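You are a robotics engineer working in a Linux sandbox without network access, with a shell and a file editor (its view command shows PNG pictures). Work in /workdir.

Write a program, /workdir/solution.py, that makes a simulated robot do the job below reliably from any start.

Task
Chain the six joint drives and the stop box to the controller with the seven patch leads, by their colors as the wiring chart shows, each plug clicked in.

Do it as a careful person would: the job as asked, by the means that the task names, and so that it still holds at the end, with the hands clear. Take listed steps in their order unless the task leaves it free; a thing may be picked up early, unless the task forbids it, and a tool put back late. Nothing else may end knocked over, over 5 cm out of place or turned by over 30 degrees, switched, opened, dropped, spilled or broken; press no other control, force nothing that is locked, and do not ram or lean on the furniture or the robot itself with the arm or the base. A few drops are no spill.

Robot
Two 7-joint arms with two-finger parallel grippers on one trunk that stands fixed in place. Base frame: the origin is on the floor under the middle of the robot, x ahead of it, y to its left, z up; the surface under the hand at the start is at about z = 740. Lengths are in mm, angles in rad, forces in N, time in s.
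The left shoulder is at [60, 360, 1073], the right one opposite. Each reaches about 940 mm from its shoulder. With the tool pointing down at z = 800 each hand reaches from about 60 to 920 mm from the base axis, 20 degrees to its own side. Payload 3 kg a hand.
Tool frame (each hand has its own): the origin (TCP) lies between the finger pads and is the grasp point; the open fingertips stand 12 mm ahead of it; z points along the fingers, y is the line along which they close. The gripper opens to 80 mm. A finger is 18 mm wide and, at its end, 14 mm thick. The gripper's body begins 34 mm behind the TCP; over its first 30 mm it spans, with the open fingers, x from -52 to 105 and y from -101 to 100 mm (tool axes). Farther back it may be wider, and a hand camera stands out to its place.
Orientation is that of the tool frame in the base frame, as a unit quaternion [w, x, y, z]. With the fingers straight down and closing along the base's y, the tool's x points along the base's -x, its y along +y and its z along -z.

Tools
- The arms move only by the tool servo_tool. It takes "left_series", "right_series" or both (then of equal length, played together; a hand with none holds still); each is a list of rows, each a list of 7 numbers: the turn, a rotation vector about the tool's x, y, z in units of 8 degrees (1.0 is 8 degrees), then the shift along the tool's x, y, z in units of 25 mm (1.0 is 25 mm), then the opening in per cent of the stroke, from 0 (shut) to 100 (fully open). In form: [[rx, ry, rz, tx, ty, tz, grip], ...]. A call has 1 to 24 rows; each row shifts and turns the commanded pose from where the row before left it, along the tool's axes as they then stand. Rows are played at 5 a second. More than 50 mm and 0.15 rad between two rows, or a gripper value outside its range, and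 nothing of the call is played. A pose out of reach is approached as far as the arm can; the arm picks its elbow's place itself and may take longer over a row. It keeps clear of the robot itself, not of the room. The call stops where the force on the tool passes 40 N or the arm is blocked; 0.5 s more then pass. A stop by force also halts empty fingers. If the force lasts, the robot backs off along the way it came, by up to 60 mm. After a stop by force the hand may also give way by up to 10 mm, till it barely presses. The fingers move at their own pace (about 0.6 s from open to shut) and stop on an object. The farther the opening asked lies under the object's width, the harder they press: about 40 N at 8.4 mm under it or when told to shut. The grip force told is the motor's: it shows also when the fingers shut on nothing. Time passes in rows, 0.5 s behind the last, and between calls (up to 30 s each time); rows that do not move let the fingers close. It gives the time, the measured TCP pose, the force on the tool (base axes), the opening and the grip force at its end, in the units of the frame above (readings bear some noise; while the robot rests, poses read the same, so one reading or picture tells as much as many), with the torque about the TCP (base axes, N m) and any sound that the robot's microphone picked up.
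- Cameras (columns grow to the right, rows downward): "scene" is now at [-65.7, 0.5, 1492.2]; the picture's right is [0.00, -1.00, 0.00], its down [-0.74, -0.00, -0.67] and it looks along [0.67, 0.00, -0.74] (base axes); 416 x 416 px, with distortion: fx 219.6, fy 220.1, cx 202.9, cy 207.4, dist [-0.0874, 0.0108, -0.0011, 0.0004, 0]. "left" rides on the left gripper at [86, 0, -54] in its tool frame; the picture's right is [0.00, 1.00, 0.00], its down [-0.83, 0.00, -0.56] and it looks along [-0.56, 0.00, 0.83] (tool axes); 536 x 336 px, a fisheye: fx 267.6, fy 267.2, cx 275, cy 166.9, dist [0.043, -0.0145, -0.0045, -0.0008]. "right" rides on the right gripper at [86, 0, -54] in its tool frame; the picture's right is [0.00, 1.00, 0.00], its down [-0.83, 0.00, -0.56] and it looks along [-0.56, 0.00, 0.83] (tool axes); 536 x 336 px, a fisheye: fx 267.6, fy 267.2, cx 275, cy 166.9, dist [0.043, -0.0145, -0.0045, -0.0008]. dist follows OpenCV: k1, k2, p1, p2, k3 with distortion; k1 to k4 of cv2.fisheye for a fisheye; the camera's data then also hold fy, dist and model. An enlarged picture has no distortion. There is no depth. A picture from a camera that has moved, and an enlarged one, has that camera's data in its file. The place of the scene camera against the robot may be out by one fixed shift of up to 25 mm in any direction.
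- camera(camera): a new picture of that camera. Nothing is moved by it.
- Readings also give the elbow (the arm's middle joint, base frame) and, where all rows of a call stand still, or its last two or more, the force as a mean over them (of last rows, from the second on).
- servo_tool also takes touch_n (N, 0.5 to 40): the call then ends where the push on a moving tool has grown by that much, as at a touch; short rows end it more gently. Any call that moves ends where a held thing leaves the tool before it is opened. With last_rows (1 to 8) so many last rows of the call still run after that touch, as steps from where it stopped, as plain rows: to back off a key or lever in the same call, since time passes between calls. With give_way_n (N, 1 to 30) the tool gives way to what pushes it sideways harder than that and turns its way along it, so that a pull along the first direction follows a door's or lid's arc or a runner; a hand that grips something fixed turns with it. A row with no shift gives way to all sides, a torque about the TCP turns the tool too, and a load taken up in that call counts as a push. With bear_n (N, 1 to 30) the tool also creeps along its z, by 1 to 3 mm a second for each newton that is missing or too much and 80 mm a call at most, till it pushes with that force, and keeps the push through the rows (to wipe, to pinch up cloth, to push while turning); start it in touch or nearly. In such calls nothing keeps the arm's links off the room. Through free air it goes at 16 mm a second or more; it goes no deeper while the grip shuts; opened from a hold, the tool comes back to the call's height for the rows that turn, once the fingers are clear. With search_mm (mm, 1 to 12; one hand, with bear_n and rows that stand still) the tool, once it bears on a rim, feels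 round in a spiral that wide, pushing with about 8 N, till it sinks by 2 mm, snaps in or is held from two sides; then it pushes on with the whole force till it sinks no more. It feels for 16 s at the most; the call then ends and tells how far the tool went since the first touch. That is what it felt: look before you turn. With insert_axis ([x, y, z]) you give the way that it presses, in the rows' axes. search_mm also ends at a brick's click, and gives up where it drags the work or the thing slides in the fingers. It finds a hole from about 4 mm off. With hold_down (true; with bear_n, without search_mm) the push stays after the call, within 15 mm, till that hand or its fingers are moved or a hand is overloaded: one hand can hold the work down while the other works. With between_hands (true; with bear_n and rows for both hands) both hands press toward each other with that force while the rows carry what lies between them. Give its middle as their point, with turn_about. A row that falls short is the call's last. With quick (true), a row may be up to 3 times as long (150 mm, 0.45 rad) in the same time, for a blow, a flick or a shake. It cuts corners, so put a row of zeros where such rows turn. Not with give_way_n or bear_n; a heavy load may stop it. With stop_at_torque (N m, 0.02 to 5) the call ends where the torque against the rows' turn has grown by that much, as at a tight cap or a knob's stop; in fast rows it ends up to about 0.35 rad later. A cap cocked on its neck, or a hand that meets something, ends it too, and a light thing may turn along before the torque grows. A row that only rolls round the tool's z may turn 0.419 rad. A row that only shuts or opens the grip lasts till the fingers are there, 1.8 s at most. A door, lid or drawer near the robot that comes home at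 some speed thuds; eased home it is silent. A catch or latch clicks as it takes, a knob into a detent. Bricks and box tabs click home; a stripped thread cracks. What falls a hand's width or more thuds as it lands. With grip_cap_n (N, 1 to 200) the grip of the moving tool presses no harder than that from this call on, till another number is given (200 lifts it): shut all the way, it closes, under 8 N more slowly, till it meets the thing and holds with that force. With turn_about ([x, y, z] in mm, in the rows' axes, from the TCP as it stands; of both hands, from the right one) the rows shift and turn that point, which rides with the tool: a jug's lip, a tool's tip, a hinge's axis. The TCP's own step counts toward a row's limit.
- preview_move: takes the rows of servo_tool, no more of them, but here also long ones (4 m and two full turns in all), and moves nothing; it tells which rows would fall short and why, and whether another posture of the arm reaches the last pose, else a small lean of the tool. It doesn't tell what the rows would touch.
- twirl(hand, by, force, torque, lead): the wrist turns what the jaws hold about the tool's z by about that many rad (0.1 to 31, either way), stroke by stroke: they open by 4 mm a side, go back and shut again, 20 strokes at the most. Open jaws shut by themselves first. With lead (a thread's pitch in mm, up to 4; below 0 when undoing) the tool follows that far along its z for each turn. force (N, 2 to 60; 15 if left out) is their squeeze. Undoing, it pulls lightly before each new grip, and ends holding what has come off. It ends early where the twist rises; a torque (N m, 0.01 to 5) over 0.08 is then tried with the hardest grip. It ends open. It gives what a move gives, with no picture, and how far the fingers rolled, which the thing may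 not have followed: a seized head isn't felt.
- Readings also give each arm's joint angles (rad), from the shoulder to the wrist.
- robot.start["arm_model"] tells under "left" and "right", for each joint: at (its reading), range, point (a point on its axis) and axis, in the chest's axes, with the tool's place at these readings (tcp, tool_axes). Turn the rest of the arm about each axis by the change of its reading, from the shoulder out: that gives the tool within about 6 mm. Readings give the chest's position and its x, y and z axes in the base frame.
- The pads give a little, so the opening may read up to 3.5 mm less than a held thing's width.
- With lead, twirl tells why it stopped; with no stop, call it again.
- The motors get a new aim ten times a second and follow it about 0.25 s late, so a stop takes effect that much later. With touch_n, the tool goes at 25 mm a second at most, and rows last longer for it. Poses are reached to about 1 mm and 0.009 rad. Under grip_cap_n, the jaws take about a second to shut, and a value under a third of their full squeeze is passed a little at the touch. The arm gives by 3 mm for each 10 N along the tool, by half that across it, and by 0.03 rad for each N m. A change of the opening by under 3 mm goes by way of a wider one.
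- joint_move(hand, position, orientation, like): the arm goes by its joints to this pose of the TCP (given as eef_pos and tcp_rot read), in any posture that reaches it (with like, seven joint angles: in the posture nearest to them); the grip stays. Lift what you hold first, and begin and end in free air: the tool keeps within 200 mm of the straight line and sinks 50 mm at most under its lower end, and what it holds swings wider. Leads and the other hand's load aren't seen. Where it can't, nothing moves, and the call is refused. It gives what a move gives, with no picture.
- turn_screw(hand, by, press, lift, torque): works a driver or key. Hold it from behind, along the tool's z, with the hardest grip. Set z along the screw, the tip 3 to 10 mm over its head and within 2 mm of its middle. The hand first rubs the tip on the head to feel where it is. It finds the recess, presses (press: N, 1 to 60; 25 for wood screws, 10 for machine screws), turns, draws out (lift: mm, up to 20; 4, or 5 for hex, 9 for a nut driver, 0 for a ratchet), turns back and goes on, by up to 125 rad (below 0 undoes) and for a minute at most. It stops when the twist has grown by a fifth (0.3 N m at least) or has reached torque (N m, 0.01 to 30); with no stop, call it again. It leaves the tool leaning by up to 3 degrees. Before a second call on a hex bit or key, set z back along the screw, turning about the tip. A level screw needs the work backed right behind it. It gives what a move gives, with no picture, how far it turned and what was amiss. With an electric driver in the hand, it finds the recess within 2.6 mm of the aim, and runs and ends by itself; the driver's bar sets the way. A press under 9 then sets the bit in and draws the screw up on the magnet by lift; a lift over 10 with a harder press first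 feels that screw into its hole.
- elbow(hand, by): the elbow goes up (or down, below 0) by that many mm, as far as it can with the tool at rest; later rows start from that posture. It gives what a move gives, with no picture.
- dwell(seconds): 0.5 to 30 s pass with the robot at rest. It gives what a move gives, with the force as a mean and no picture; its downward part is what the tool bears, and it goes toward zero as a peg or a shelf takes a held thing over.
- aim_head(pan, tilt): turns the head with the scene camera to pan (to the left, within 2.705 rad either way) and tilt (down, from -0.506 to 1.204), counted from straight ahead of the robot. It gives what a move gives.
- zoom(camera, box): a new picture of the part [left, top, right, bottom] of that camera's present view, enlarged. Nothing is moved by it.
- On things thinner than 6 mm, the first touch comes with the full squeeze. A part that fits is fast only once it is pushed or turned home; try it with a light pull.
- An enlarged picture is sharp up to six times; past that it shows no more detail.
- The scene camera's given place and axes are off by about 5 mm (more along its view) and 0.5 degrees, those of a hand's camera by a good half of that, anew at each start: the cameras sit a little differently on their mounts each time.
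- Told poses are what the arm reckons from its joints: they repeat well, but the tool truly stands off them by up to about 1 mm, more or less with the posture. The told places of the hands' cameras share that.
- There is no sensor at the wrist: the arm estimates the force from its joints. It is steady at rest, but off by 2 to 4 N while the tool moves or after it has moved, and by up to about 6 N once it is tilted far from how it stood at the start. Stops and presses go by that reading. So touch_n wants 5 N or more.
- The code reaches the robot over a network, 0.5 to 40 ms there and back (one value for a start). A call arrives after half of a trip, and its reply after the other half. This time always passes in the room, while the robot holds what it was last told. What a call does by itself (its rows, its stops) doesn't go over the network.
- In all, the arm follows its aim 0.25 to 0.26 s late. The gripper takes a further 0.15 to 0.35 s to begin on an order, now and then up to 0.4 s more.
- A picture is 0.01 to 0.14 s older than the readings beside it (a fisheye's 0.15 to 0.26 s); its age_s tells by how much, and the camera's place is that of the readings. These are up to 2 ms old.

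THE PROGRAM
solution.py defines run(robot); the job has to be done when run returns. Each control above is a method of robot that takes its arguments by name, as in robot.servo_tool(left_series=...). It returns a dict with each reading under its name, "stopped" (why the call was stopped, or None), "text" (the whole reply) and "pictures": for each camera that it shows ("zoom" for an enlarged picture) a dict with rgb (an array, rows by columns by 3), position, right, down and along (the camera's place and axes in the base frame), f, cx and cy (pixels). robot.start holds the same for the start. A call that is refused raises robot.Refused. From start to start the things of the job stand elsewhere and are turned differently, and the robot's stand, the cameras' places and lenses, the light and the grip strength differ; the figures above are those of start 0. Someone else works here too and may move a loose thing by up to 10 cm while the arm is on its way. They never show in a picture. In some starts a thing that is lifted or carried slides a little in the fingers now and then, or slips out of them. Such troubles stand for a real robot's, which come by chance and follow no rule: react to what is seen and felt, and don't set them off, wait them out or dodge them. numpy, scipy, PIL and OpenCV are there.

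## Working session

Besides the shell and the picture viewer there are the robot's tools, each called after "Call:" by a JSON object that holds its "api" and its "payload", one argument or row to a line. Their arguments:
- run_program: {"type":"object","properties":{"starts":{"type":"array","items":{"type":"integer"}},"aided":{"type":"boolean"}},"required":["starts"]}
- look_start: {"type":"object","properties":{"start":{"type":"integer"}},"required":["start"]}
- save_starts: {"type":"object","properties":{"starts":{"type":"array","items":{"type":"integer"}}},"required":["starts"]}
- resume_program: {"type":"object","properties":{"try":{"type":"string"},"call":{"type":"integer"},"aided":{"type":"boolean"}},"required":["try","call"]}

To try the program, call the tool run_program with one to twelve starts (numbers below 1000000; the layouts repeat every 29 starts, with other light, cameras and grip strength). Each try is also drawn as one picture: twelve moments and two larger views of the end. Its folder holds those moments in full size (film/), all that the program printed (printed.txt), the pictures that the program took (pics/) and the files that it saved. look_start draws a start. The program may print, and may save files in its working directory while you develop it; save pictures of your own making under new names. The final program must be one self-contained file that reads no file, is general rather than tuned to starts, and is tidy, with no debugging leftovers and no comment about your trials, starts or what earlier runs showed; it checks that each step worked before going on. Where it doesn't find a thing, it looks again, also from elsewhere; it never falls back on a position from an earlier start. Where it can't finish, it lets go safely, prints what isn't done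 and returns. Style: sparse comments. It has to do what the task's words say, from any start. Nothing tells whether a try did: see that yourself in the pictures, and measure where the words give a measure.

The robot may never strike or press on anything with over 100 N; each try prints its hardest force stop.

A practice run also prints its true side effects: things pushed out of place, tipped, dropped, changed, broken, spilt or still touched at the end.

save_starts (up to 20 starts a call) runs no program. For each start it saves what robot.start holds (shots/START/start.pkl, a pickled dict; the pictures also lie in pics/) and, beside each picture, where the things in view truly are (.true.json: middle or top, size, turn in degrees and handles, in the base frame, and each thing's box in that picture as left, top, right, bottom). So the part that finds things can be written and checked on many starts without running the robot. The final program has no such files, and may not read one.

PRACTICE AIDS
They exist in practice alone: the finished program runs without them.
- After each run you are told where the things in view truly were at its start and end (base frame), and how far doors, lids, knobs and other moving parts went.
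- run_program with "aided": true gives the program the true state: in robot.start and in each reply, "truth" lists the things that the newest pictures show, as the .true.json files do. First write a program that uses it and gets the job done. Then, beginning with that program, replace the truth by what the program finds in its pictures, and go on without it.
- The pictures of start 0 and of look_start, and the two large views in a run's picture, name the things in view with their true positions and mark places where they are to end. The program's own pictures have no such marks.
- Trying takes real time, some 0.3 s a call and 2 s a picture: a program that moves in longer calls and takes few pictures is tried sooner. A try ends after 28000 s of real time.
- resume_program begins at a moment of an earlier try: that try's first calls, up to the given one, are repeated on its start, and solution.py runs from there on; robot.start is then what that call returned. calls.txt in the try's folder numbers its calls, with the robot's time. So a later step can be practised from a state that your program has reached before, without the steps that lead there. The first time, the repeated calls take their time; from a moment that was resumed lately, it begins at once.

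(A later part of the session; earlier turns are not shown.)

```bash
cd /workdir; cat dev/p7_job.py
```

```text
# ---------------------------------------------------------------- the job

LEANS = np.array([22, 32, 42]) * DEG    # of the fingers toward the rail; the more, the higher the hand's camera
CARRY_HEIGHT = 160.0                    # of the tool over the sockets, so that the other plug hangs clear
GRIP_HEIGHT = 10.0                      # of the tool over a plug's axis
STRIP = 140.0                           # depth of the strip before the sockets that has to be clear
BLOCKED = 20.0                          # cost of a grip with a cable in the fingers' way; a plug counts twice
PATIENCE = 16                           # steps without a further plug in, after which the job is given up
RAIL_AXES = Frame([0, 0, 0], np.eye(3))
Grip = namedtuple('Grip', 'cost tcp opening spot on_cable')


class Job:
    def __init__(self, robot):
        self.robot = robot
        self.arms = [Arm(robot, 'left'), Arm(robot, 'right')]
        self.rail = None
        self.seated = [False] * (2 * len(CHART))
        self.leads, self.tops = [], []
        self.held = self.refuge = None    # the plug in the tool frame, and where it can be laid down
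        self.doubtful = None              # the socket whose plug may be part of the way in
        self.setbacks, self.tried = 0, []    # since the last click: troubles, and the spots that were gripped

    # ---- places and ways

    def pose(self, x, y, z, yaw=0.0, lean=LEANS[0]):
        return self.rail * Frame([x, y, z], hand_axes(yaw, lean))

    def shifted(self, frame, x, y, z):
        return Frame(frame.p + self.rail.R @ [x, y, z], frame.R)

    def home(self, index):
        """A plug that sits in that socket."""
        return self.rail * Frame([-13, SOCKET_Y[index], 0], np.eye(3))

    def plug_boxes(self, but=None):
        return [box for i, seated in enumerate(self.seated) if seated and i != but
                for box in ((self.home(i), [-15, -8, -7], [13, 8, 7]), (self.home(i), [-28, -4, -4], [-15, 4, 4]))]

    def room(self, tcp, opening):
        """How far the hand stays from the modules, the seated plugs and the table."""
        table = (self.rail, [-2000, -2000, -500], [2000, 2000, -SOCKET_HEIGHT])
        return clearance(tcp.out(hand_points(opening)), module_boxes(self.rail) + self.plug_boxes() + [table])

    def raised(self, tcp, height=CARRY_HEIGHT):
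        return Frame([*tcp.p[:2], max(tcp.p[2], self.rail.p[2] + height)], tcp.R)

    def nearest_arm(self, tcp):
        return max(self.arms, key=lambda arm: min(arm.spare_reach(tcp), 25) - arm.off(tcp) / 100)

    def make_way(self, arm, goals):
        other = self.arms[arm.side > 0]
        aside = Frame([540, 500 * other.side, 1130], hand_axes(0.5 * other.side, LEANS[0]))
        if min(arm.side * (goal.p[1] - other.aim.p[1]) for goal in (arm.aim, *goals)) < 400 and other.off(aside) > 20:
            self.follow(other, aside)

    def travel(self, arm, *goals, **options):
        self.make_way(arm, goals)
        self.follow(arm, *goals, **options)

    def follow(self, arm, *goals, **options):
        """Up, across and down."""
        way = [self.raised(arm.aim), *map(self.raised, goals), goals[-1]]
        if not arm.can_follow(*way):
            up = self.raised(arm.aim, CARRY_HEIGHT + 40)
            arm.move(way[0], self.shifted(up, min(0, -150 - self.rail.into(up.p)[0]), 0, 0), step=30)
            if arm.tcp.p[2] > self.rail.p[2] + CARRY_HEIGHT - 10:
                arm.untwist()
            way[0] = self.raised(arm.aim)
        arm.go(*way, **options)

    def approach(self, arm, *goals, **options):
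        """Straight to a goal that is near, else by way of the carrying height."""
        self.make_way(arm, goals)
        near = arm.off(goals[0]) < 220 and abs(arm.twist(goals[0]) - arm.twist(arm.aim)) < 1
        (arm.go if near else partial(self.follow, arm))(*goals, **options)

    # ---- looking

    def get_ready(self):
        for arm in self.arms:
            arm.go(*(Frame([560, 300 * arm.side, 1050], axes)
                     for axes in (hand_axes(arm.side * np.pi / 2, 0), hand_axes(0, 20 * DEG))))
            arm.posture = arm.joints
        for x, y, z in ((620, -40, 990), (560, -40, 1060), (600, 110, 1030), (600, -190, 1030)):
            for arm in sorted(self.arms, key=lambda arm: -arm.side * y):
                arm.move(Frame([x, y + 210 * arm.side, z], hand_axes(0, LEANS[-1])), opening=80, settle=True)
            for arm in self.arms:
                if arm.mount is arm.told:
                    arm.calibrate()
            views = [arm.look() for arm in self.arms]
            rail, score = locate_rail(views)
            rail, matched = fit_sockets(views, rail, list(range(len(SOCKET_Y))), 8, 0.02)
            note('rail', rail.p, rail.yaw, score, matched)  #DEV
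            if score > 0.75 and matched >= 5:
                self.rail = rail
                return
        raise Trouble('the rail with the modules was not found')

    def top_of(self, view, low, high, height=7.0):
        boxes = [(frame, np.array(a) - 3, np.array(b) + 3) for frame, a, b in self.plug_boxes()]
        boxes += [(self.home(i), [-80, -6, -8], [-26, 6, 3]) for i, seated in enumerate(self.seated)
                  if seated and self.seated[i ^ 1]]
        return Top(view, self.rail, view.fingers + module_boxes(self.rail) + boxes, low, high, height)

    def survey(self):
        """Finds the loose leads, each hand over its half of the table; from elsewhere after a trouble."""
        x, y = ((0, 0), (50, 45), (-50, -45), (70, -45), (-70, 45))[self.setbacks % 5]
        for arm in sorted(self.arms, key=lambda arm: arm.side * arm.aim.p[1]):
            post = self.pose(x - 270, y - 300 + 205 * arm.side, 335)
            if arm.off(post) > 9:
                self.follow(arm, post, opening=80, settle=True)
            if abs(arm.joints[2]) > 0.45 or abs(arm.joints[4]) > 1.2:
                arm.untwist()
        self.tops = [self.top_of(arm.look((arm.tcp * arm.mount).out([0, 0, 400])), [-500, -830], [0, 210])
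                     for arm in self.arms]
        self.leads = merge_leads([lead for top in self.tops for lead in leads_in(top)])
        for colour in set(CHART):
            loose = sum(c == colour and not any(self.seated[2 * k:2 * k + 2]) for k, c in enumerate(CHART))
            if sum(lead.colour == colour for lead in self.leads) < loose:
                self.leads = merge_leads(self.leads + [heap for top in self.tops for heap in heaps_in(top, colour)])
        keep_survey(self)  #DEV

    def best_fit(self, view, colour, guess, spread, turns, but=None):
        boxes = view.fingers + module_boxes(self.rail) + self.plug_boxes(but)
        best = guess, 0.0
        for roll, dip in turns:
            fit = fit_plug(view, colour, guess.nudged([0, 0, 0, roll, dip, 0]), spread, boxes)
            best = fit if fit[1] > best[1] else best
            if best[1] > 0.96:
                break
        keep_fit(self, view, best, boxes)  #DEV
        return best if best[1] > 0.6 else (guess, 0.0)

    def sight_plug(self, arm, lead, plug):
        """The plug's pose from close by, if the lead still lies as it did."""
        middle = np.mean([p.p for p in lead.plugs + [plug]], axis=0)
        yaw = np.clip(wrap(2 * plug.yaw) / 2, -0.5, 0.5)
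        x, y = middle[:2] - 80 * attitude(yaw)[:2, 0]
        self.travel(arm, self.pose(min(x, -105), y, 70, yaw), opening=34, settle=True)
        view = arm.look(self.rail.out(middle), 230)
        top = self.top_of(view, middle[:2] - 90, middle[:2] + 90)
        found = [on_table(xy, heading) for _, xy, heading in top.plugs(lead.colour)]

        def again(p):
            return [f for f in found if np.linalg.norm(f.p - p.p) < 12 and abs(wrap(f.yaw - p.yaw)) < 0.6]

        visible = [p for p in lead.plugs if top.at('seen', p.out(patch([-26, 0, 26], [-9, 9], [0]))[:, :2]).min() > 0.9]
        if not again(plug) or (lead.tidy and not all(again(p) for p in visible)):
            raise Trouble(f'the {lead.colour} lead is no longer where it was')
        seen, _ = self.best_fit(view, lead.colour, self.rail * again(plug)[0], [6, 6, 2.5, 0.15, 0.15, 0.2],
                                [(0, 0), (0.3, 0), (-0.3, 0), (0, 0.2)])
        seen = self.rail.inverse() * seen
        for other in self.leads:
            other.points += (seen.p - plug.p)[:2]
        return seen

    def sight_held(self, arm, colour):
        """Measures how the plug sits in the fingers."""
        if not arm.holds_plug:
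            raise Trouble('the plug is not held by its sides')
        view = arm.look(arm.tcp.out(self.held.p), 190)

        def contrast(plug):
            points, n, px = colour_outline(view, plug, view.fingers)
            uv, image = view.project(plug.out(points)), view.colours[colour]
            return np.sum(sample(image, uv - 1.5 * px * n) - sample(image, uv + 1.5 * px * n))

        guess = max(((view.tcp * self.held).nudged([x, 0, 0, 0, 0, 0]) for x in np.arange(-16, 16.1, 2)), key=contrast)
        plug, quality = self.best_fit(view, colour, guess, [10, 0.6, 6, 0.02, 0.3, 0.03],
                                      [(0, dip) for dip in (0, 0.2, -0.2, 0.5, -0.5)])
        if quality < 0.75:
            raise Trouble('the held plug was not seen well')
        self.held = view.tcp.inverse() * plug

    def sight_free_end(self, arm, index, expected):
        """The free plug of a lead whose other plug is in, as a lead with the cable next to that plug."""
        colour, y = CHART[index // 2], expected.p[1]
        others = [plug.p[:2] for lead in self.leads if len(lead.plugs) == 2 and self.setbacks for plug in lead.plugs]
        for dx, dy, z in ((0, 0, 55), (-40, -40, 95), (-40, 50, 95), (-90, 0, 120)):
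            self.approach(arm, self.pose(dx - 105, y + dy, z, 0, LEANS[1]), opening=36, settle=True)
            view = arm.look(self.rail.out([dx / 2 - 45, y, -30]), 240 - dx // 2)
            top = self.top_of(view, [-220, y - 130], [20, y + 160], 12)
            for _, xy, heading in sorted(top.plugs(colour), key=lambda f: np.linalg.norm(f[1] - expected.p[:2])):
                far = np.linalg.norm(xy - expected.p[:2]) > 55
                if (far and not self.setbacks) or any(np.linalg.norm(xy - other) < 15 for other in others):
                    continue
                guess = self.rail * Frame([*xy, top.z], attitude(heading, 0.25))
                plug, quality = self.best_fit(view, colour, guess, [6, 6, 6, 0.3, 0.25, 0.2],
                                              [(0.15, 0), (0, -0.2), (-0.2, 0), (0.45, 0.2)])
                if quality > 0.75 - 0.05 * self.setbacks:
                    cable = ndimage.zoom(top.trace(colour, xy, heading)[:12], (2, 1), order=1)
                    return Lead(top, colour, [self.rail.inverse() * plug], cable, quality)
        raise Trouble(f'the free plug for {SOCKET_NAMES[index]} was not found')

    # ---- gripping

    def cheapest_grip(self, arm, lead, choices, on_cable):
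        """The best of (cost, what is gripped, where, opening, lean) that the hand can get at, or None."""
        best = None
        for cost, thing, spot, opening, lean in sorted(choices, key=lambda choice: choice[0]):
            if best and cost >= best.cost:
                break
            lowest = 12 * np.cos(lean) + 9 * np.sin(lean) - SOCKET_HEIGHT
            height = lowest if on_cable else max(spot.p[2], 7 - SOCKET_HEIGHT) + GRIP_HEIGHT
            for other in self.leads:
                under = other.within(spot, [-14, -opening / 2 - 16], [14, opening / 2 + 16])
                if other is lead:
                    under &= np.abs(thing.into(np.c_[other.points, 0 * other.radius])[:, 1]) + other.radius > 11.5
                if under.any():
                    cost += BLOCKED * (1 + np.any(other.radius[under] > 4))
                    height = height if on_cable else max(height, 10.7 + GRIP_HEIGHT - SOCKET_HEIGHT)
            tcp = self.pose(*spot.p[:2], height, spot.yaw, lean)
            twist = arm.twist(tcp)
            cost += 12 * max(-0.35 - twist, 0) + max(twist - 1.7, 0) + 12 * self.tries_at(thing)
            if ((not best or cost < best.cost) and -1 < twist < 4.5 and arm.spare_reach(tcp) > 15
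                    and self.room(self.shifted(tcp, 0, 0, 2 * on_cable), opening) > 1.5):
                best = Grip(cost, tcp, opening, thing, on_cable)
        return best

    def tries_at(self, thing):
        return sum(np.linalg.norm((thing.p - spot.p)[:2]) < 10 for spot in self.tried)

    def plug_grip(self, arm, lead, plug, any_way):
        """With any_way, also a grip that is no good for plugging in."""
        stances = [(2 * i, lean, 0) for i, lean in enumerate(LEANS)]
        if any_way:
            stances += [(2, 5 * DEG, 0), (4, 5 * DEG, np.pi), (5, LEANS[0], np.pi), (7, LEANS[2], np.pi)]
        choices = [(cost + abs(off) / 4 + (back - 3) / 2 + (opening < 30), plug,
                    Frame(plug.out([-back, 0, 0]), attitude(plug.yaw + flip + off * DEG)), opening, lean)
                   for (cost, lean, flip), off, back, opening in product(stances, (0, 10, -10, 20, -20), (3, 7, 11), (34, 24))
                   if opening > 30 or abs(off) <= 10]
        return self.cheapest_grip(arm, lead, choices, False)

    def cable_grip(self, arm, lead):
        choices = [(BLOCKED + 2 + abs(apart - 55) / 10 + lean / (12 * DEG), spot, spot.nudged([0, 0, 0, 0, 0, flip]), 22, lean)
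                   for (spot, apart), flip, lean in product(lead.cable_spots(), (0, np.pi), (5 * DEG, LEANS[0], LEANS[2]))]
        return self.cheapest_grip(arm, lead, choices, True)

    def take(self, arm, grip, plug, sink=0.0):
        """Comes down and shuts; with sink, first presses the plug level by that much in a light grip."""
        start = self.shifted(grip.tcp, 0, 0, sink)
        above = self.shifted(start, -5 * (self.rail.into(start.p)[0] > -70), 0, 22)
        self.approach(arm, self.shifted(above, 0, 0, 35), above, opening=grip.opening, step=30)
        if not arm.move(self.shifted(start, 0, 0, 4 * grip.on_cable), step=5, touch_n=14) and grip.on_cable:
            arm.move(start, step=1, touch_n=6)
        if arm.off(start) > 6:
            raise Trouble('the fingers met something on their way down')
        if sink:
            arm.set_opening(PLUG_WIDTH - 1.2)
            arm.move(grip.tcp, step=3)
        arm.set_opening(0)
        if not (arm.holding and arm.width < 13 if grip.on_cable else arm.holds_plug):
            raise Trouble('the fingers did not get a good hold')
        held = arm.tcp.inverse() * self.rail * plug
        x, y = unit(held.R[:, 0] * [1, 0, 1]), np.array([0, np.sign(held.R[1, 1]), 0])
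        self.held = held if grip.on_cable else Frame(held.p * [1, 0, 1], np.c_[x, y, np.cross(x, y)])

    def pick_up(self, arm, lead, grip, any_way):
        """Lifts a loose lead, having chosen a place where it can be laid down."""
        plug = min(lead.plugs, key=lambda plug: np.linalg.norm(plug.p - grip.spot.p))
        refuge = self.free_place(arm, lead, plug, grip)
< truncated lines 265-283 >
...way else arm.aim, -15, 0, 45), step=25)

    def lay_down(self, arm, topple=False):
        """With topple, the fingers leave sideways, which lays over a loop that stands on edge."""
        level = self.rail * self.refuge * self.held.inverse()
        level.p += UP * max(1.0, 1.5 - self.room(level, arm.width))
        if arm.off(level) > 110:
            ahead = [] if arm.holds_plug else [self.shifted(level, 65, 0, 130)]
            self.travel(arm, *(ahead or [self.shifted(level, 20, 0, 60)]), step=36)
        arm.go(self.shifted(level, 0, 0, 8), step=15)
        arm.move(level, step=4, touch_n=10)
        up = self.shifted(arm.aim, 0, 0, 15)
        self.let_go(arm, *([up, up.nudged([0, 50, 0, 0, 0, 0])] if topple else []))

    # ---- clearing the way

    def free_place(self, arm, lead, plug, grip):
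        """Where that plug can be laid with its lead behind the strip, clear of all else."""
        side = np.clip(plug.into([*lead.middle, 0])[1], -26, 26)
        low, high = np.array([-115, side - 64]), np.array([40, side + 64])
        hold = (self.rail * on_table(plug.p, plug.yaw)).inverse() * grip.tcp
        user, best = self.user_of(lead), (np.inf, on_table(plug.p, plug.yaw))
        for x, y, _ in patch(np.arange(-STRIP - 45, -345, -15), np.arange(-5, -665, -12) - side, [0]):
            place = on_table((x, y), 0)
            tcp = self.rail * place * hold
            cost = 0.15 * np.hypot(x - plug.p[0], y - plug.p[1]) - 0.3 * x + 30 * self.tries_at(place)
            cost += 2 * max(70 - user.spare_reach(self.pose(x, y, 17 - SOCKET_HEIGHT)), 0)
            if cost < best[0] and arm.spare_reach(tcp) > 35 and -0.6 < arm.twist(tcp) < 4.5:
                cost += sum(40 * other.within(place, low, high).sum() + other.within(place, low - 20, high + 20).sum() / 2
                            for other in self.leads if other is not lead)
                best = min(best, (cost, place), key=lambda option: option[0])
        return best[1]

    def user_of(self, lead):
        """The arm that is to plug that lead in."""
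        waiting = [k for k, colour in enumerate(CHART) if colour == lead.colour and not self.seated[2 * k]] or [0]
        rank = sum(other.colour == lead.colour and other.middle[1] > lead.middle[1] for other in self.leads)
        tcp = self.pose(-17, SOCKET_Y[2 * waiting[min(rank, len(waiting) - 1)]], 10)
        return max(self.arms, key=lambda arm: arm.spare_reach(tcp))

    def put_aside(self, lead):
        """Lays a lead, or what lies on it, down afresh in a free place."""
        for _ in self.leads:
            lead = next((other for other in self.leads if other is not lead and other.lies_on(lead)), lead)
        options = []
        for arm in self.arms:
            grips = [self.plug_grip(arm, lead, plug, True) for plug in lead.plugs if not lead.heap]
            for rank, grip in enumerate(grips + [self.cable_grip(arm, lead)]):
                if grip:
                    options.append((grip.cost + rank - min(arm.spare_reach(grip.tcp), 100) / 30, arm, grip))
        if not options:
            raise Trouble(f'no hand can get at a {lead.colour} lead')
        _, arm, grip = min(options, key=lambda option: option[0])
        note('PARK', lead.colour, arm.name, grip.spot.p, grip.spot.yaw / DEG, 'cable' * grip.on_cable, grip.cost)  #DEV
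        self.pick_up(arm, lead, grip, True)
        note('  to', self.refuge.p)  #DEV
        self.lay_down(arm, topple=grip.on_cable)

    def in_the_way(self, lead, index):
        y = SOCKET_Y[index & ~1]
        return lead.within(RAIL_AXES, [-STRIP, y - 125], [0, y + 35]).any()

    # ---- plugging in

    def latched(self, arm, index):
        """Tries the held plug with a light pull; a loose one comes out."""
        stopped = arm.move(self.shifted(arm.aim, -16, 0, 0), step=4, touch_n=12)
        return bool(stopped) and arm.holding and self.home(index).into(arm.tcp.out(self.held.p))[0] > -6

    def insert(self, arm, index):
        """Pushes the held plug into its socket till it clicks."""
        home = self.shifted(self.home(index), *arm.offset)
        ahead = self.rail.R[:, 0]
        for search in (5, 7, 9):
            arm.go(self.shifted(home, -45, 0, 0) * self.held.inverse(), step=25, settle=True)
            self.sight_held(arm, CHART[index // 2])
            goal = home * self.held.inverse()
            note('held', self.held.p, 'lean', np.arcsin(goal.R[:, 2] @ ahead) / DEG, 'room', self.room(goal, 29))  #DEV
            if self.room(goal, 29) < 1 or goal.R[:, 2] @ ahead > np.sin(54 * DEG):
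                raise Trouble('the plug sits badly in the fingers')
            arm.go(self.shifted(goal, -24, 0, 0), step=10)
            self.doubtful = index
            arm.move(self.shifted(goal, -16, 0, 0), step=5, touch_n=8)
            for push in ({'bear_n': 20, 'search_mm': search}, {'bear_n': 30}):
                if not arm.holding:
                    raise Trouble('the plug slipped out of the fingers')
                arm.play([[0] * 6] * 8, insert_axis=(ahead @ arm.aim.R).tolist(), **push)
                reached = home.into(arm.tcp.out(self.held.p))
                clicked = 'snap' in str(arm.reply.get('heard')) and reached[0] > -4
                note('PUSH' if clicked else 'NOCLICK', index, 'reached', reached, 'heard', arm.reply.get('heard'), 'went', [v for k, v in arm.reply.items() if 'went' in k], str(arm.reply['stopped'])[30:70], 'F', arm.force, 'w', arm.width)  #DEV
                if clicked or not -9 < reached[0] < 4:
                    break
            if clicked:
                arm.offset[1:] += 0.6 * np.clip(reached[1:], -4, 4)
            if clicked or self.latched(arm, index):
                self.seated[index], self.doubtful = True, None
                return self.let_go(arm)
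        raise Trouble(f'the plug did not click into {SOCKET_NAMES[index]}')

    def first_plug(self, index):
        """One step toward a lead's first plug: puts a lead aside, or plugs this one in."""
        colour, y = CHART[index // 2], SOCKET_Y[index]
        self.survey()
        goal = self.pose(-17, y, GRIP_HEIGHT)
        options = []
        for lead in self.leads:
            if lead.colour == colour:
                covered = any(other.lies_on(lead) for other in self.leads if other is not lead)
                cost = 25 * covered - 15 * (lead.points[:, 0].max() > -STRIP) - 0.02 * lead.middle[1]
                options.append((cost + 40 + 100 * (len(lead.plugs) < 2), lead, None, None))
                for arm in self.arms if lead.tidy else []:
                    grip = arm.spare_reach(goal) > 30 and self.plug_grip(arm, lead, lead.plugs[0], False)
                    if grip and grip.cost < BLOCKED:
                        spare = min(arm.spare_reach(goal), arm.spare_reach(grip.tcp), 120)
                        options.append((cost + grip.cost - spare / 20, lead, arm, grip))
        if not options:
            raise Trouble(f'no loose {colour} lead was found')
        _, lead, arm, grip = min(options, key=lambda option: option[0])
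        for other in self.leads:
            if other is not lead and (self.in_the_way(other, index) or other.lies_on(lead)):
                return self.put_aside(other)
        if arm is None:
            return self.put_aside(lead)
        note('LEAD', index // 2, lead.colour, arm.name, lead.plugs[0].p, lead.plugs[0].yaw / DEG)  #DEV
        self.pick_up(arm, lead, grip, False)
        over = self.raised(self.shifted(self.home(index), -45, 0, 0) * self.held.inverse())
        way = [over]
        if any(self.seated) and lead.plugs[0].p[1] > y:
            way.insert(0, self.shifted(over, -90, 0, 0))
        self.travel(arm, *way, step=40)
        self.insert(arm, index)

    def free_end_grip(self, arm, plug):
        """A grip close to the rail, on a plug that will lie flat once it is pressed."""
        grips = []
        for back, yaw, up in product((2, 5, 8, 11, 14), np.arange(-16, 17, 8) * DEG, (0, 2)):
            tcp = self.pose(*plug.out([-back, 0, GRIP_HEIGHT + 0.3 + up]), yaw, LEANS[-1])
            askew = abs(wrap(yaw - plug.yaw))
            if askew < 0.7 and self.room(tcp, 36) > 1.5 and arm.spare_reach(tcp) > 0:
                gap = clearance(tcp.out(hand_points(36)), self.plug_boxes())
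                grips.append(Grip(back + 2 * up + 8 * askew + 1.5 * max(7 - gap, 0), tcp, 36, plug, False))
        return min(grips, key=lambda grip: grip.cost, default=None)

    def second_plug(self, index):
        """One step toward a lead's second plug: clears or shifts it, or plugs it in."""
        if self.setbacks:
            self.survey()
            for other in self.leads:
                if len(other.plugs) == 2 and self.in_the_way(other, index):
                    return self.put_aside(other)
        handy = on_table((-42, SOCKET_Y[index ^ 1] + (-62 if index % 2 else 62)), 0)
        arm = self.nearest_arm(self.pose(-30, handy.p[1] - 10, 17 - SOCKET_HEIGHT, 0.15, LEANS[-1]))
        end = self.sight_free_end(arm, index, handy)
        plug = end.plugs[0]
        dip = max(-plug.R[2, 0], 0)
        flat = on_table(plug.p[:2] + 10 * dip * plug.R[:2, 0], plug.yaw)
        grip = self.free_end_grip(arm, flat)
        if not grip or self.tries_at(flat) % 3 == 2:
            self.leads = [end]
            anyhow = [g for g in (self.plug_grip(arm, end, flat, True), self.cable_grip(arm, end)) if g]
            grip = min(anyhow, key=lambda grip: grip.cost, default=None)
            if not grip:
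                raise Trouble(f'the free plug for {SOCKET_NAMES[index]} lies out of reach')
            note('SHIFT', index, 'plug', plug.p - [0, SOCKET_Y[index - 1], 0], plug.yaw / DEG, 'cable' * grip.on_cable, grip.cost)  #DEV
            self.tried.append(grip.spot)
            self.take(arm, grip, flat)
            self.refuge = handy
            arm.go(self.shifted(arm.aim, min(-48 - flat.p[0], 0), 0, 4), step=10)
            return self.lay_down(arm)
        note('second', index, 'plug', plug.p - [0, SOCKET_Y[index - 1], 0], plug.yaw / DEG, 'cost', grip.cost, 'tcp', self.rail.into(grip.tcp.p), 'yaw', grip.tcp.yaw / DEG)  #DEV
        self.tried.append(flat)
        self.take(arm, grip, flat, min(12 * dip, 4) if dip > 0.12 else 0)
        self.refuge = handy
        arm.go(self.shifted(arm.aim, min(-48 - flat.p[0], 0), 0, 2), step=10)
        self.insert(arm, index)

    # ---- checking

    def inspect(self, indices):
        """Looks which of these sockets hold a plug, and deals with one that isn't all the way in."""
        found = {}
        for x, y, z in ((-110, 0, 75), (-95, -30, 55), (-120, 30, 55)):
            missing = [i for i in indices if i not in found]
            if missing:
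                middle = SOCKET_Y[missing].mean()
                post = self.pose(x, middle + y, z, 0, LEANS[1])
                arm = max(self.arms, key=lambda arm: arm.spare_reach(post))
                self.approach(arm, post, opening=60, settle=True)
                view = arm.look(self.rail.out([-20, middle, 0]), 320)
            for i in missing:
                for out in (0, 5, 10):
                    plug, quality = self.best_fit(view, CHART[i // 2], self.shifted(self.home(i), -out, 0, 0),
                                                  [6, 2, 0.5, 0.02, 0.02, 0.02], [(0, 0)], i)
                    if quality > found.get(i, (None, 0))[1]:
                        found[i] = plug, quality
                    if quality > 0.85:
                        break
        self.doubtful = None
        for i in indices:
            self.seated[i] = i in found and self.home(i).into(found[i][0].p)[0] > -3
            note('inspect' if self.seated[i] else 'NOT HOME', i, *((float(found[i][1]), self.home(i).into(found[i][0].p)) if i in found else ()))  #DEV
        for i in found:
            if not self.seated[i]:
                self.doubtful, plug = i, self.rail.inverse() * found[i][0]
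                grip = Grip(0, self.pose(*plug.out([-3, 0, GRIP_HEIGHT])), 28, plug, False)
                arm = self.nearest_arm(grip.tcp)
                self.take(arm, grip, plug)
                self.seated[i] = self.latched(arm, i)
                self.refuge = on_table((-42, SOCKET_Y[i] - 15), 0)
                self.let_go(arm) if self.seated[i] else self.insert(arm, i)
                self.doubtful = None

    # ---- the whole

    def recover(self):
        """Lays down what is held and takes the hands up."""
        for arm in self.arms:
            with suppress(Trouble):
                if arm.holding and self.refuge:
                    self.lay_down(arm)
            if arm.opening == 0 or arm.aim.p[2] < self.rail.p[2] + 40:
                arm.set_opening(max(arm.opening, min(arm.width + 13, 80)))
                arm.move(self.shifted(arm.aim, -15, 0, 60), step=20)
        self.held = self.refuge = None

    def next_step(self):
        """Does one step; gives True once every plug has been seen to sit home."""
        if self.doubtful is not None:
            self.inspect([self.doubtful])
        elif all(self.seated):
            for group in np.array_split(np.arange(len(self.seated)), 4)[::-1]:
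                self.inspect(group.tolist())
            return all(self.seated)
        else:
            waiting = [i for i, seated in enumerate(self.seated) if not seated]
            index = next((i for i in waiting if self.seated[i ^ 1]), waiting[0])
            (self.second_plug if self.seated[index ^ 1] else self.first_plug)(index)
        return False

    def work(self):
        """Gives None when the job is done, else the last trouble."""
        most, steps, last = 0, 0, 'it made no headway'
        while steps < PATIENCE:
            try:
                if self.next_step():
                    return None
            except (Trouble, self.robot.Refused) as trouble:
                note('TROUBLE', trouble)  #DEV
                self.setbacks, last = self.setbacks + 1, str(trouble)
                self.recover()
            steps += 1
            if sum(self.seated) > most:
                most, steps, self.setbacks, self.tried = sum(self.seated), 0, 0, []
        return last

    def withdraw(self):
        for arm in sorted(self.arms, key=lambda arm: arm.aim.p[2]):
            with suppress(Trouble):
                self.follow(arm, Frame([520, 330 * arm.side, 1100], hand_axes(0, LEANS[0])), opening=80)


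def run(robot):
    job = Job(robot)
    dev_start(job)  #DEV
    try:
        job.get_ready()
    except Trouble as trouble:
        print(f'No lead is plugged in: {trouble}.')
        return
    trouble = job.work()
    job.withdraw()
    if trouble:
        empty = [name for name, seated in zip(SOCKET_NAMES, job.seated) if not seated]
        print(f'Not done ({trouble}). ' + (f'No plug is clicked into {", ".join(empty)}.' if empty else
                                           'The plugs could not all be checked.'))
    else:
        print('All seven leads are clicked in.')
```

```bash
cd /workdir; sed -n 258,290p dev/p7_job.py; cat dev/p5_leads.py; cat dev/devtools.py; cat dev/tr.sh dev/win.sh
```

```text
        x, y = unit(held.R[:, 0] * [1, 0, 1]), np.array([0, np.sign(held.R[1, 1]), 0])
        self.held = held if grip.on_cable else Frame(held.p * [1, 0, 1], np.c_[x, y, np.cross(x, y)])

    def pick_up(self, arm, lead, grip, any_way):
        """Lifts a loose lead, having chosen a place where it can be laid down."""
        plug = min(lead.plugs, key=lambda plug: np.linalg.norm(plug.p - grip.spot.p))
        refuge = self.free_place(arm, lead, plug, grip)
        try:
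            if not grip.on_cable:
                plug = self.sight_plug(arm, lead, plug)
                better = self.plug_grip(arm, lead, plug, any_way)
                if not better or better.cost > max(grip.cost + 10, BLOCKED):
                    raise Trouble(f'the fingers have no room at the {lead.colour} plug')
                grip = better
            note('grip plan', grip.cost, grip.tcp.p, grip.opening, 'cable', grip.on_cable, 'yaw', grip.tcp.yaw / DEG, 'lean', np.arccos(-grip.tcp.R[2, 2]) / DEG, 'room', self.room(grip.tcp, grip.opening))  #DEV
            self.take(arm, grip, plug)
        finally:
            self.tried.append(grip.spot)
        self.refuge = refuge
        clear = self.shifted(arm.aim, np.clip(-55 - max(p.p[0] for p in lead.plugs), -25, 0), 0, 12)
        arm.go(clear, self.raised(clear), step=25)

    def let_go(self, arm, *way):
        arm.set_opening(min(arm.width + 13, 80))
        self.held = self.refuge = None
        arm.go(*way, self.shifted(way[-1] if way else arm.aim, -15, 0, 45), step=25)

    def lay_down(self, arm, topple=False):
        """With topple, the fingers leave sideways, which lays over a loop that stands on edge."""
        level = self.rail * self.refuge * self.held.inverse()
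        level.p += UP * max(1.0, 1.5 - self.room(level, arm.width))
        if arm.off(level) > 110:
            ahead = [] if arm.holds_plug else [self.shifted(level, 65, 0, 130)]


# ---------------------------------------------------------------- loose leads

def on_table(xy, heading):
    """A plug lying flat, in the rail's frame."""
    return Frame([xy[0], xy[1], 7 - SOCKET_HEIGHT], attitude(heading))


class Lead:
    """A lead on the table, in the rail's frame: its plugs (the left one first) and the points that it covers."""

    def __init__(self, top, colour, plugs, cable, merit, heap=False):
        self.colour, self.merit, self.heap = colour, merit, heap
        self.plugs = sorted(plugs, key=lambda plug: -sum(plug.p[:2] @ p.R[:2, 1] for p in plugs))
        along = np.arange(BOOT_END, TIP, 2.0)
        radius = np.where(along > 13, 6.0, np.where(along > -15, 8.0, 4.5)) * (1 + heap)
        self.points = np.vstack([p.out(patch(along, [0], [0]))[:, :2] for p in plugs] + [cable])
        self.radius = np.r_[np.tile(radius, len(plugs)), np.full(len(cable), CABLE_RADIUS)]
        self.cable = cable
        self.gaps = (1 - top.at(colour, self.points)) * (self.radius != 6.0) * top.at('seen', self.points) * (not heap)
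        self.middle = self.points.mean(0)
        self.tidy = False
        if len(plugs) == 2:
            left, right = self.plugs
            self.tidy = left.into(right.p)[1] < -22 and abs(wrap(left.yaw - right.yaw)) < 60 * DEG

    def lies_on(self, other):
        apart = np.linalg.norm(self.points[:, None] - other.points, axis=2)
        hides = other.gaps[(apart < self.radius[:, None]).any(0)].sum()
        return hides > self.gaps[(apart < other.radius).any(1)].sum() + 0.5

    def within(self, frame, low, high):
        """Which of its points reach into a rectangle of that frame."""
        local = frame.into(np.c_[self.points, np.full(len(self.points), frame.p[2])])[:, :2]
        return np.linalg.norm(local - np.clip(local, low, high), axis=1) < self.radius

    def cable_spots(self):
        """Frames along the cable, each with its distance from the nearer plug."""
        for point in self.cable[2::5]:
            near = self.cable[np.linalg.norm(self.cable - point, axis=1) < 9]
            way = np.linalg.svd(near - near.mean(0))[2][0]
            spot = on_table(near.mean(0), np.arctan2(way[1], way[0]))
            yield spot, min(np.linalg.norm(spot.p - plug.p) for plug in self.plugs)


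def leads_in(top):
    leads = []
    for colour in sorted(set(CHART)):
        found = [f for f in top.plugs(colour) if np.linalg.norm(top.slant(f[1])) < 1.1]
        plugs = [on_table(middle, heading) for _, middle, heading in found]
        cables = [ndimage.zoom(top.trace(colour, middle, heading), (2, 1), order=1) for _, middle, heading in found]
        pairs = []
        for i, cable in enumerate(cables):
            for j, plug in enumerate(plugs):
                apart = np.linalg.norm(cable[72:] - plug.out([BOOT_END, 0, 0])[:2], axis=1)
                if i != j and apart.min() < 12:
                    path = cable[:73 + apart.argmin()]
                    pairs.append((min(found[i][0], found[j][0]) + top.at(colour, path).mean(), i, j, path))
        free = set(range(len(plugs)))
        for merit, i, j, path in sorted(pairs, key=lambda pair: -pair[0]):
            if {i, j} <= free and merit > 1.1:
                free -= {i, j}
                leads.append(Lead(top, colour, [plugs[i], plugs[j]], path, merit + 1))
        for i in free:
            shown = np.nonzero(top.at(colour, cables[i]) > 0.5)[0]
            if found[i][0] > 0.7 and len(shown) > 10:
                leads.append(Lead(top, colour, [plugs[i]], cables[i][:shown[-1] + 1], found[i][0]))
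    for lead in leads:
        lead.merit -= 0.5 * np.linalg.norm(top.slant(lead.middle))
    return leads


def heaps_in(top, colour):
    """Leads whose plugs lie too close to be told apart: patches of that colour with a thick and a thin part."""
    mask = (top.maps[colour] > 0.6).astype(np.uint8)
    thick = cv2.distanceTransform(mask, cv2.DIST_L2, 5) * top.CELL
    ridge = (mask > 0) & (thick > ndimage.maximum_filter(thick, 3) - 0.5)
    count, labels = cv2.connectedComponents(cv2.dilate(mask, np.ones((3, 3), np.uint8)))
    for k in np.nonzero(np.bincount(labels[mask > 0], minlength=count) * top.CELL ** 2 > 900)[0]:
        head, thin = (top.grid[(labels == k) & part] for part in (thick > 6, ridge & (thick < 5)))
        if 4 < len(head) < 500 and np.linalg.norm(top.slant(head.mean(0))) < 1.1:
            apart = np.linalg.norm(thin - head.mean(0), axis=1)
            cable = thin[(apart > 28) & (apart < 150)]
            if len(cable) > 25 and np.mean(apart > 150) < 0.3:
                x, y = head.mean(0) - cable.mean(0)
                merit = -np.linalg.norm(top.slant(head.mean(0)))
                yield Lead(top, colour, [on_table(head.mean(0), np.arctan2(y, x))], cable, merit, heap=True)


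def merge_leads(leads):
    """Each lead once, from the picture that shows it best."""
    kept = []
    for lead in sorted(leads, key=lambda lead: -lead.merit):
        others = [k.points for k in kept if k.colour == lead.colour]
        if not others or np.mean(np.linalg.norm(lead.points[:, None] - np.vstack(others), axis=2).min(1) < 9) < 0.6:
            kept.append(lead)
    return kept


np.set_printoptions(precision=2, suppress=True, linewidth=250)
import pickle, time
DEV = {'n': 0, 'job': None, 'views': []}


def note(*a):
    job = DEV['job']
    t = max(arm.reply['clock'] for arm in job.arms) if job else 0
    with open('log.txt', 'a') as f:
        print(f'[{t:6.1f}]', *[(f'{v:.2f}' if isinstance(v, float) else v) for v in a], file=f)


def dev_start(job):
    DEV['job'] = job


def keep_view(arm, view, picture):
    DEV['n'] += 1
    view.n = DEV['n']
    DEV['views'].append({'n': view.n, 'arm': arm.name, 'pose': (view.pose.p, view.pose.R), 'tcp': (view.tcp.p, view.tcp.R), 'width': arm.width, 'position': list(picture['position']), 'f': picture['f'],
                         'rail': None if DEV['job'].rail is None else (DEV['job'].rail.p, DEV['job'].rail.R), 'seated': list(DEV['job'].seated), 'clock': arm.reply['clock']})
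    pickle.dump(DEV['views'], open('views.pkl', 'wb'))
    note('view', view.n, arm.name)


def keep_fit(job, view, best, boxes):
    plug, q = best
    local = job.rail.inverse() * plug
    truth = [t for arm in job.arms for t in arm.reply.get('truth', []) if 'plug' in t['name'] and np.linalg.norm(np.array(t['centre']) - plug.p) < 15]
    note('fit', view.n, 'q', float(q), 'world', plug.p, 'ypr', Rotation.from_matrix(local.R).as_euler('ZYX', degrees=True), *[('truth', t['centre'], t['yaw'] + 90, t['tilt']) for t in truth[:1]])
    im = np.ascontiguousarray(view.rgb[:, :, ::-1]).astype(np.uint8)
    for u in view.project(plug.out(colour_outline(view, plug, boxes)[0])):
        cv2.circle(im, (int(round(u[0])), int(round(u[1]))), 1, (0, 255, 0), -1)
    cv2.imwrite(f'fit{view.n:03d}.jpg', im)


def keep_survey(job):
    t = job.tops[0]
    im = np.zeros(t.seen.shape + (3,), np.float32)
    for top in job.tops:
        im = np.maximum(im, np.dstack([top.maps['blue'], top.maps['yellow'], np.maximum(top.maps['red'], top.maps['yellow'])]) * 180 + 50 * top.seen[..., None])
    im = np.ascontiguousarray(im.astype(np.uint8))
    px = lambda xy: tuple(int(round(a)) for a in (xy[:2] - t.low) / t.CELL)
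    for lead in job.leads:
        for p in lead.points[::2]:
            cv2.circle(im, px(p), 0, (0, 255, 0) if lead.tidy else (255, 0, 255), 1)
        cv2.circle(im, px(lead.plugs[0].p), 3, (255, 255, 255), -1)
    cv2.imwrite(f'survey{DEV["n"]:03d}.png', np.ascontiguousarray(im.transpose(1, 0, 2)[::-1, ::-1][:300]))
    note('survey', DEV['n'], ' '.join(f"{l.colour[0]}{len(l.plugs)}{'' if l.tidy else 'H' if l.heap else '?'}({l.plugs[0].p[0]:.0f},{l.plugs[0].p[1]:.0f},{l.plugs[0].yaw / DEG:.0f})" for l in sorted(job.leads, key=lambda l: -l.middle[1])),
         'over:', [(a.colour, b.colour) for a in job.leads for b in job.leads if a is not b and a.lies_on(b)])


#!/bin/bash
# usage: tr.sh batch  -> odd events per run, repeated lines folded
for d in runs/$1_start*; do echo "== $d $(tail -1 $d/printed.txt | cut -c1-60) parks $(grep -c PARK $d/log.txt)"
grep -E "TROUBLE|STOP|NOCLICK|NOT HOME|SHIFT|UNTWIST|PREVIEW|cable [0-9]|refused" $d/log.txt | sed -E 's/ +/ /g; s/\[ /[/g; s/([0-9])\.[0-9]+/\1/g; s/the commanded pose.*th \[/[/; s/stopped in row [0-9]+ \([a-z]+ hand\)//' | cut -c1-${W:-130} | awk '{k=$0; sub(/^\[[0-9]+\]/,"",k); if(k!=p) print; p=k}' | head -${N:-10}; done
#!/bin/bash
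# usage: win.sh run t0 t1
awk -F'[][]' -v a=$2 -v b=$3 '$2>=a && $2<=b' runs/$1/log.txt | grep -vE "\] view" | sed -E 's/ +/ /g; s/\[ /[/g; s/ \]/]/g; s/([0-9]{2})\.[0-9]*/\1/g; s/([0-9]\.[0-9])[0-9]/\1/g; s/\] \[[-0-9. ]+\] F/] F/' | cut -c1-${W:-150}
```

```bash
cd /workdir; cat dev/p4_plugs.py; sed -n 1,50p dev/p1_geom.py
```

```text
# ---------------------------------------------------------------- solids
# A box is (frame, low corner, high corner).

def hidden(eye, points, boxes):
    """Which points the boxes hide from the eye."""
    result = np.zeros(points.shape[:-1], bool)
    for frame, low, high in boxes:
        start = frame.into(eye)
        way = frame.into(points) - start + 1e-9
        a, b = (np.array(low) - start) / way, (np.array(high) - start) / way
        enter, leave = np.minimum(a, b).max(-1), np.maximum(a, b).min(-1)
        result |= (enter < leave) & (enter < 1) & (leave > 0)
    return result


def clearance(points, boxes):
    """The least distance from the points to the boxes; below 0 inside."""
    least = np.inf
    for frame, low, high in boxes:
        local = frame.into(points)
        gap = np.maximum(np.array(low) - local, local - np.array(high))
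        least = min(least, (np.linalg.norm(np.maximum(gap, 0), axis=-1) + np.minimum(gap.max(-1), 0)).min())
    return least


def module_boxes(rail):
    return [(rail, [0, -660, -40], [72, -140, 56]), (rail, [6, -660, 0], [72, -140, 62.5]),
            (rail, [0, -141, -40], [72, -39, 56]), (rail, [0, -40, -40], [72, 31, 47]),
            (rail, [14, -18, 0], [56, 18, 70]), (rail, [12, -670, -60], [72, 40, 0])]


def finger_boxes(tcp, width):
    boxes = [(tcp, [-25, -102, -70], [22, 102, -33])]
    for s in (1, -1):
        for (x, near, far, z0, z1) in ((9, -0.3, 14.5, -6, 12.3), (10.5, 4, 20, -22, -6), (11, 4, 27, -34, -18)):
            ys = sorted([s * (width / 2 + near), s * (width / 2 + far)])
            boxes.append((tcp, [-x, ys[0], z0], [x, ys[1], z1]))
    return boxes


# ---------------------------------------------------------------- plugs
# A plug's frame: origin in the middle of its coloured body, x toward the tip, y across its wider side.

TIP, BOOT_END, PLUG_WIDTH = 26.0, -26.0, 16.0
CABLE_LENGTH, CABLE_RADIUS = 212.0, 2.4


def plug_solids():
    ball = unit(patch([0, 1, 2], [0, 1, 2], [0, 1, 2])[1:])
    body = np.vstack([s * ([11.7, 5.86, 4.94] + 2.1 * ball) for s in patch([-1, 1], [-1, 1], [-1, 1])]) - [0.8, 0, 0]
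    angles = np.arange(16) * np.pi / 8
    ring = np.c_[0 * angles, np.cos(angles), np.sin(angles)]
    boot = np.vstack([ring * 5.47 + [-14.6, 0, 0], ring * 3.14 + [BOOT_END, 0, 0]])
    metal = np.vstack([patch([13, 24], [-5.9, 5.9], [-4.9, 4.9]), patch([TIP], [-5, 5], [-3, 3])])
    return body, boot, metal


SOLIDS = plug_solids()


def outline(view, plug, solid, count):
    """Points of a convex solid that lie on its outline, their outward normals, and a test for 'within'."""
    uv = view.project(plug.out(solid)).astype(np.float32)
    loop = cv2.convexHull(uv, returnPoints=False).ravel()
    loop = np.r_[loop, loop[0]]
    steps = np.diff(uv[loop], axis=0)
    normals = unit(steps)[:, ::-1] * [1, -1]
    normals *= np.sign(np.sum((uv[loop[:-1]] - uv.mean(0)) * normals))
    length = np.r_[0, np.cumsum(np.linalg.norm(steps, axis=1))]
    at = (np.arange(count) + 0.5) / count * length[-1]
    points = np.stack([np.interp(at, length, c) for c in solid[loop].T], 1)

    def depth_within(q):
        return -np.sum((q[:, None] - uv[loop[:-1]]) * normals, 2).max(1)

    return points, normals[np.searchsorted(length, at) - 1], depth_within


def colour_outline(view, plug, boxes):
    """Where a plug's colour should end in a picture: points of the plug and the ways out of the colour."""
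    (body, body_n, in_body), (boot, boot_n, in_boot), (metal, metal_n, in_metal) = (
        outline(view, plug, solid, count) for solid, count in zip(SOLIDS, (110, 50, 60)))
    eye = plug.into(view.pose.p)
    px = view.f[0] / np.linalg.norm(eye)
    body_uv, boot_uv, metal_uv = (view.project(plug.out(p)) for p in (body, boot, metal))
    from_ahead = eye[0] > 13
    keep = np.r_[(in_boot(body_uv) < -0.4 * px) & ~(from_ahead & (in_metal(body_uv) > -0.3 * px)),
                 (in_body(boot_uv) < -0.6 * px) & (boot[:, 0] > BOOT_END + 0.5),
                 from_ahead & (in_body(metal_uv) > 0.4 * px)]
    points, normals = np.vstack([body, boot, metal])[keep], np.vstack([body_n, boot_n, -metal_n])[keep]
    seen = view.inside(view.project(plug.out(points)), 4) & ~hidden(view.pose.p, plug.out(points), boxes)
    return points[seen], normals[seen], px


def fit_plug(view, colour, guess, spread, boxes, reach=4.0):
    """A plug's pose from its outline, near the guess by spread; with the share of the outline that fits."""
    x, spread = np.zeros(6), np.array(spread, float)
    for reach in (reach, reach, 2.5, 1.5, 0.8, 0.5):
        points, n, px = colour_outline(view, guess.nudged(x), boxes)
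        if len(points) < 30:
            return guess, 0.0
        image = view.colours[colour if reach > 1 else colour + ' edges']
        q, strength = find_edges(image, view.project(guess.nudged(x).out(points)), n, max(reach * px, 1.5), -1)
        ok = strength > 0.018
        scale = max(reach * px / 3, 0.7)

        def errors(x):
            return np.sum((view.project(guess.nudged(x).out(points[ok])) - q[ok]) * n[ok], 1)

        x = solve(lambda x: np.r_[soften(errors(x), scale) / (2.5 * scale), x / spread], x, [1] * 3 + [0.03] * 3)
    return guess.nudged(x), np.sum(np.abs(errors(x)) < max(0.45 * px, 1.0)) / len(points)


class Top:
    """What one picture shows of the table, seen from above in the rail's frame."""
    CELL = 1.5

    def __init__(self, view, rail, boxes, low, high, height=7.0):
        self.rail, self.low, self.z = rail, np.array(low, float), height - SOCKET_HEIGHT
        xs, ys = (np.arange(a, b, self.CELL) for a, b in zip(low, high))
        self.grid = np.stack(np.meshgrid(xs, ys), -1)
        world = rail.out(np.dstack([self.grid, np.full(self.grid.shape[:2], self.z)]))
        uv = view.project(world)
        self.eye = rail.into(view.pose.p)
        blind = hidden(view.pose.p, world[::2, ::2], boxes).repeat(2, 0).repeat(2, 1)[:len(ys), :len(xs)]
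        self.seen = view.inside(uv) & ~blind
        self.maps = {c: (np.clip((sample(view.colours[c], uv) - 0.16) / 0.2, 0, 1) * self.seen).astype(np.float32)
                     for c in set(CHART)}
        self.maps['seen'] = self.seen.astype(np.float32)
        self.maps['bright'] = sample(view.colours['bright'], uv)

    def at(self, name, xy):
        return sample(self.maps[name], (np.asarray(xy) - self.low) / self.CELL)

    def slant(self, xy):
        return (xy - self.eye[:2]) / (self.eye[2] - self.z)

    def plugs(self, colour):
        """(score, middle, heading) of what looks like a plug, best first."""
        thick = cv2.distanceTransform((self.maps[colour] > 0.5).astype(np.uint8), cv2.DIST_L2, 5) * self.CELL
        body = cv2.GaussianBlur(thick, (0, 0), 4 / self.CELL)
        peaks = (body == ndimage.maximum_filter(body, 9)) & (thick > 4.4) & (thick < 17)
        yaws = np.arange(-np.pi, np.pi, 4 * DEG)
        axes = np.array([attitude(yaw)[:2, :2].T for yaw in yaws])
        shifts = patch(np.arange(-6, 6.1, 1.5), np.arange(-6, 6.1, 1.5), [0])[:, :2]
        # Each part: points, the way out of the plug there, how far its height shifts them, weight.
        parts = [(patch([-11, -5, 0, 5, 11], [-6, 0, 6], [0]), (0, 0), 0, 1.0),
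                 (patch([-17, -21, -25, -29], [0], [0]), (0, 0), 0, 0.5),
                 (patch([15.5, 18, 23], [-4, 4], [0]), (1, 0), 6, -0.6)]
        for s in (1, -1):
            parts += [(patch([-11, -5, 0, 5, 11], [10.5 * s], [0]), (0, s), 7, -0.3),
                      (patch([-17, -22], [7.5 * s], [0]), (-1, 0), 7, -0.2)]
        found = []
        for middle in self.grid[peaks][np.argsort(-body[peaks])[:24]]:
            score = 0.0
            for points, way, height, weight in parts:
                way = np.array(way) @ axes
                bulge = way * height * np.abs(way @ self.slant(middle))[:, None]
                xy = middle + shifts[:, None, None] + (points[:, :2] @ axes + bulge[:, None])
                score = score + weight * self.at(colour, xy).mean(-1)
            near = np.exp((score - score.max()) / 0.02)
            i, j = np.unravel_index(score.argmax(), score.shape)
            near *= np.abs(wrap(yaws - yaws[j])) < 0.5
            near /= near.sum()
            found.append((score.max() / 1.5, middle + near.sum(1) @ shifts, yaws[j] + near.sum(0) @ wrap(yaws - yaws[j])))
        kept = []
        for plug in sorted(found, key=lambda f: -f[0]):
            if plug[0] > 0.55 and all(np.linalg.norm(plug[1] - k[1]) > 13 for k in kept):
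                kept.append(plug)
        return kept

    def trace(self, colour, middle, heading):
        """The cable that leaves a plug, as points 4 mm apart."""
        name = colour + ' ridge'
        if name not in self.maps:
            self.maps[name] = cv2.GaussianBlur(self.maps[colour] + 0.25 * ~self.seen, (0, 0), 1.2).astype(np.float32)
        paths = (middle + BOOT_END * attitude(heading)[:2, 0])[None, None]
        ways, scores = np.array([heading + np.pi]), np.zeros(1)
        bends = np.array([-0.42, -0.26, -0.12, 0, 0.12, 0.26, 0.42])
        for _ in range(int(CABLE_LENGTH / 4)):
            new_ways = (ways[:, None] + bends).ravel()
            parent = np.repeat(np.arange(len(ways)), len(bends))
            ends = paths[parent, -1] + 4 * np.c_[np.cos(new_ways), np.sin(new_ways)]
            new_scores = (scores[:, None] - 1.2 * bends ** 2).ravel() + self.at(name, ends)
            order = np.argsort(-new_scores)
            keys = np.round(np.c_[ends / 1.5, new_ways / 0.15][order]) @ [1e6, 1e3, 1]
            best = order[np.sort(np.unique(keys, return_index=True)[1])[:120]]
            paths = np.concatenate([paths[parent[best]], ends[best, None]], 1)
            ways, scores = new_ways[best], new_scores[best]
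        return paths[0]
from collections import namedtuple
from contextlib import suppress
from functools import cached_property, partial
from itertools import product

import cv2
import numpy as np
from scipy import ndimage
from scipy.optimize import least_squares
from scipy.spatial.transform import Rotation

UP = np.array([0.0, 0.0, 1.0])
DEG = np.pi / 180


# ---------------------------------------------------------------- geometry

def unit(v):
    v = np.asarray(v, float)
    return v / (np.linalg.norm(v, axis=-1, keepdims=True) + 1e-12)


def turn(rotvec):
    return cv2.Rodrigues(np.asarray(rotvec, float))[0]


def rotvec(matrix):
    return Rotation.from_matrix(matrix).as_rotvec()


def wrap(angle):
    return (angle + np.pi) % (2 * np.pi) - np.pi


def attitude(yaw, dip=0.0, roll=0.0):
    """Axes of a thing that heads along yaw, its nose down by dip."""
    return turn([0, 0, yaw]) @ turn([0, dip, 0]) @ turn([roll, 0, 0])


def hand_axes(yaw, lean):
    """Tool axes with the camera in front and the fingers leaning ahead."""
    return attitude(yaw, -lean) @ np.diag([1.0, -1.0, -1.0])


class Frame:
    def __init__(self, p, R):
        self.p, self.R = np.array(p, float), np.array(R, float)

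    def out(self, points):
        return np.asarray(points, float) @ self.R.T + self.p
```

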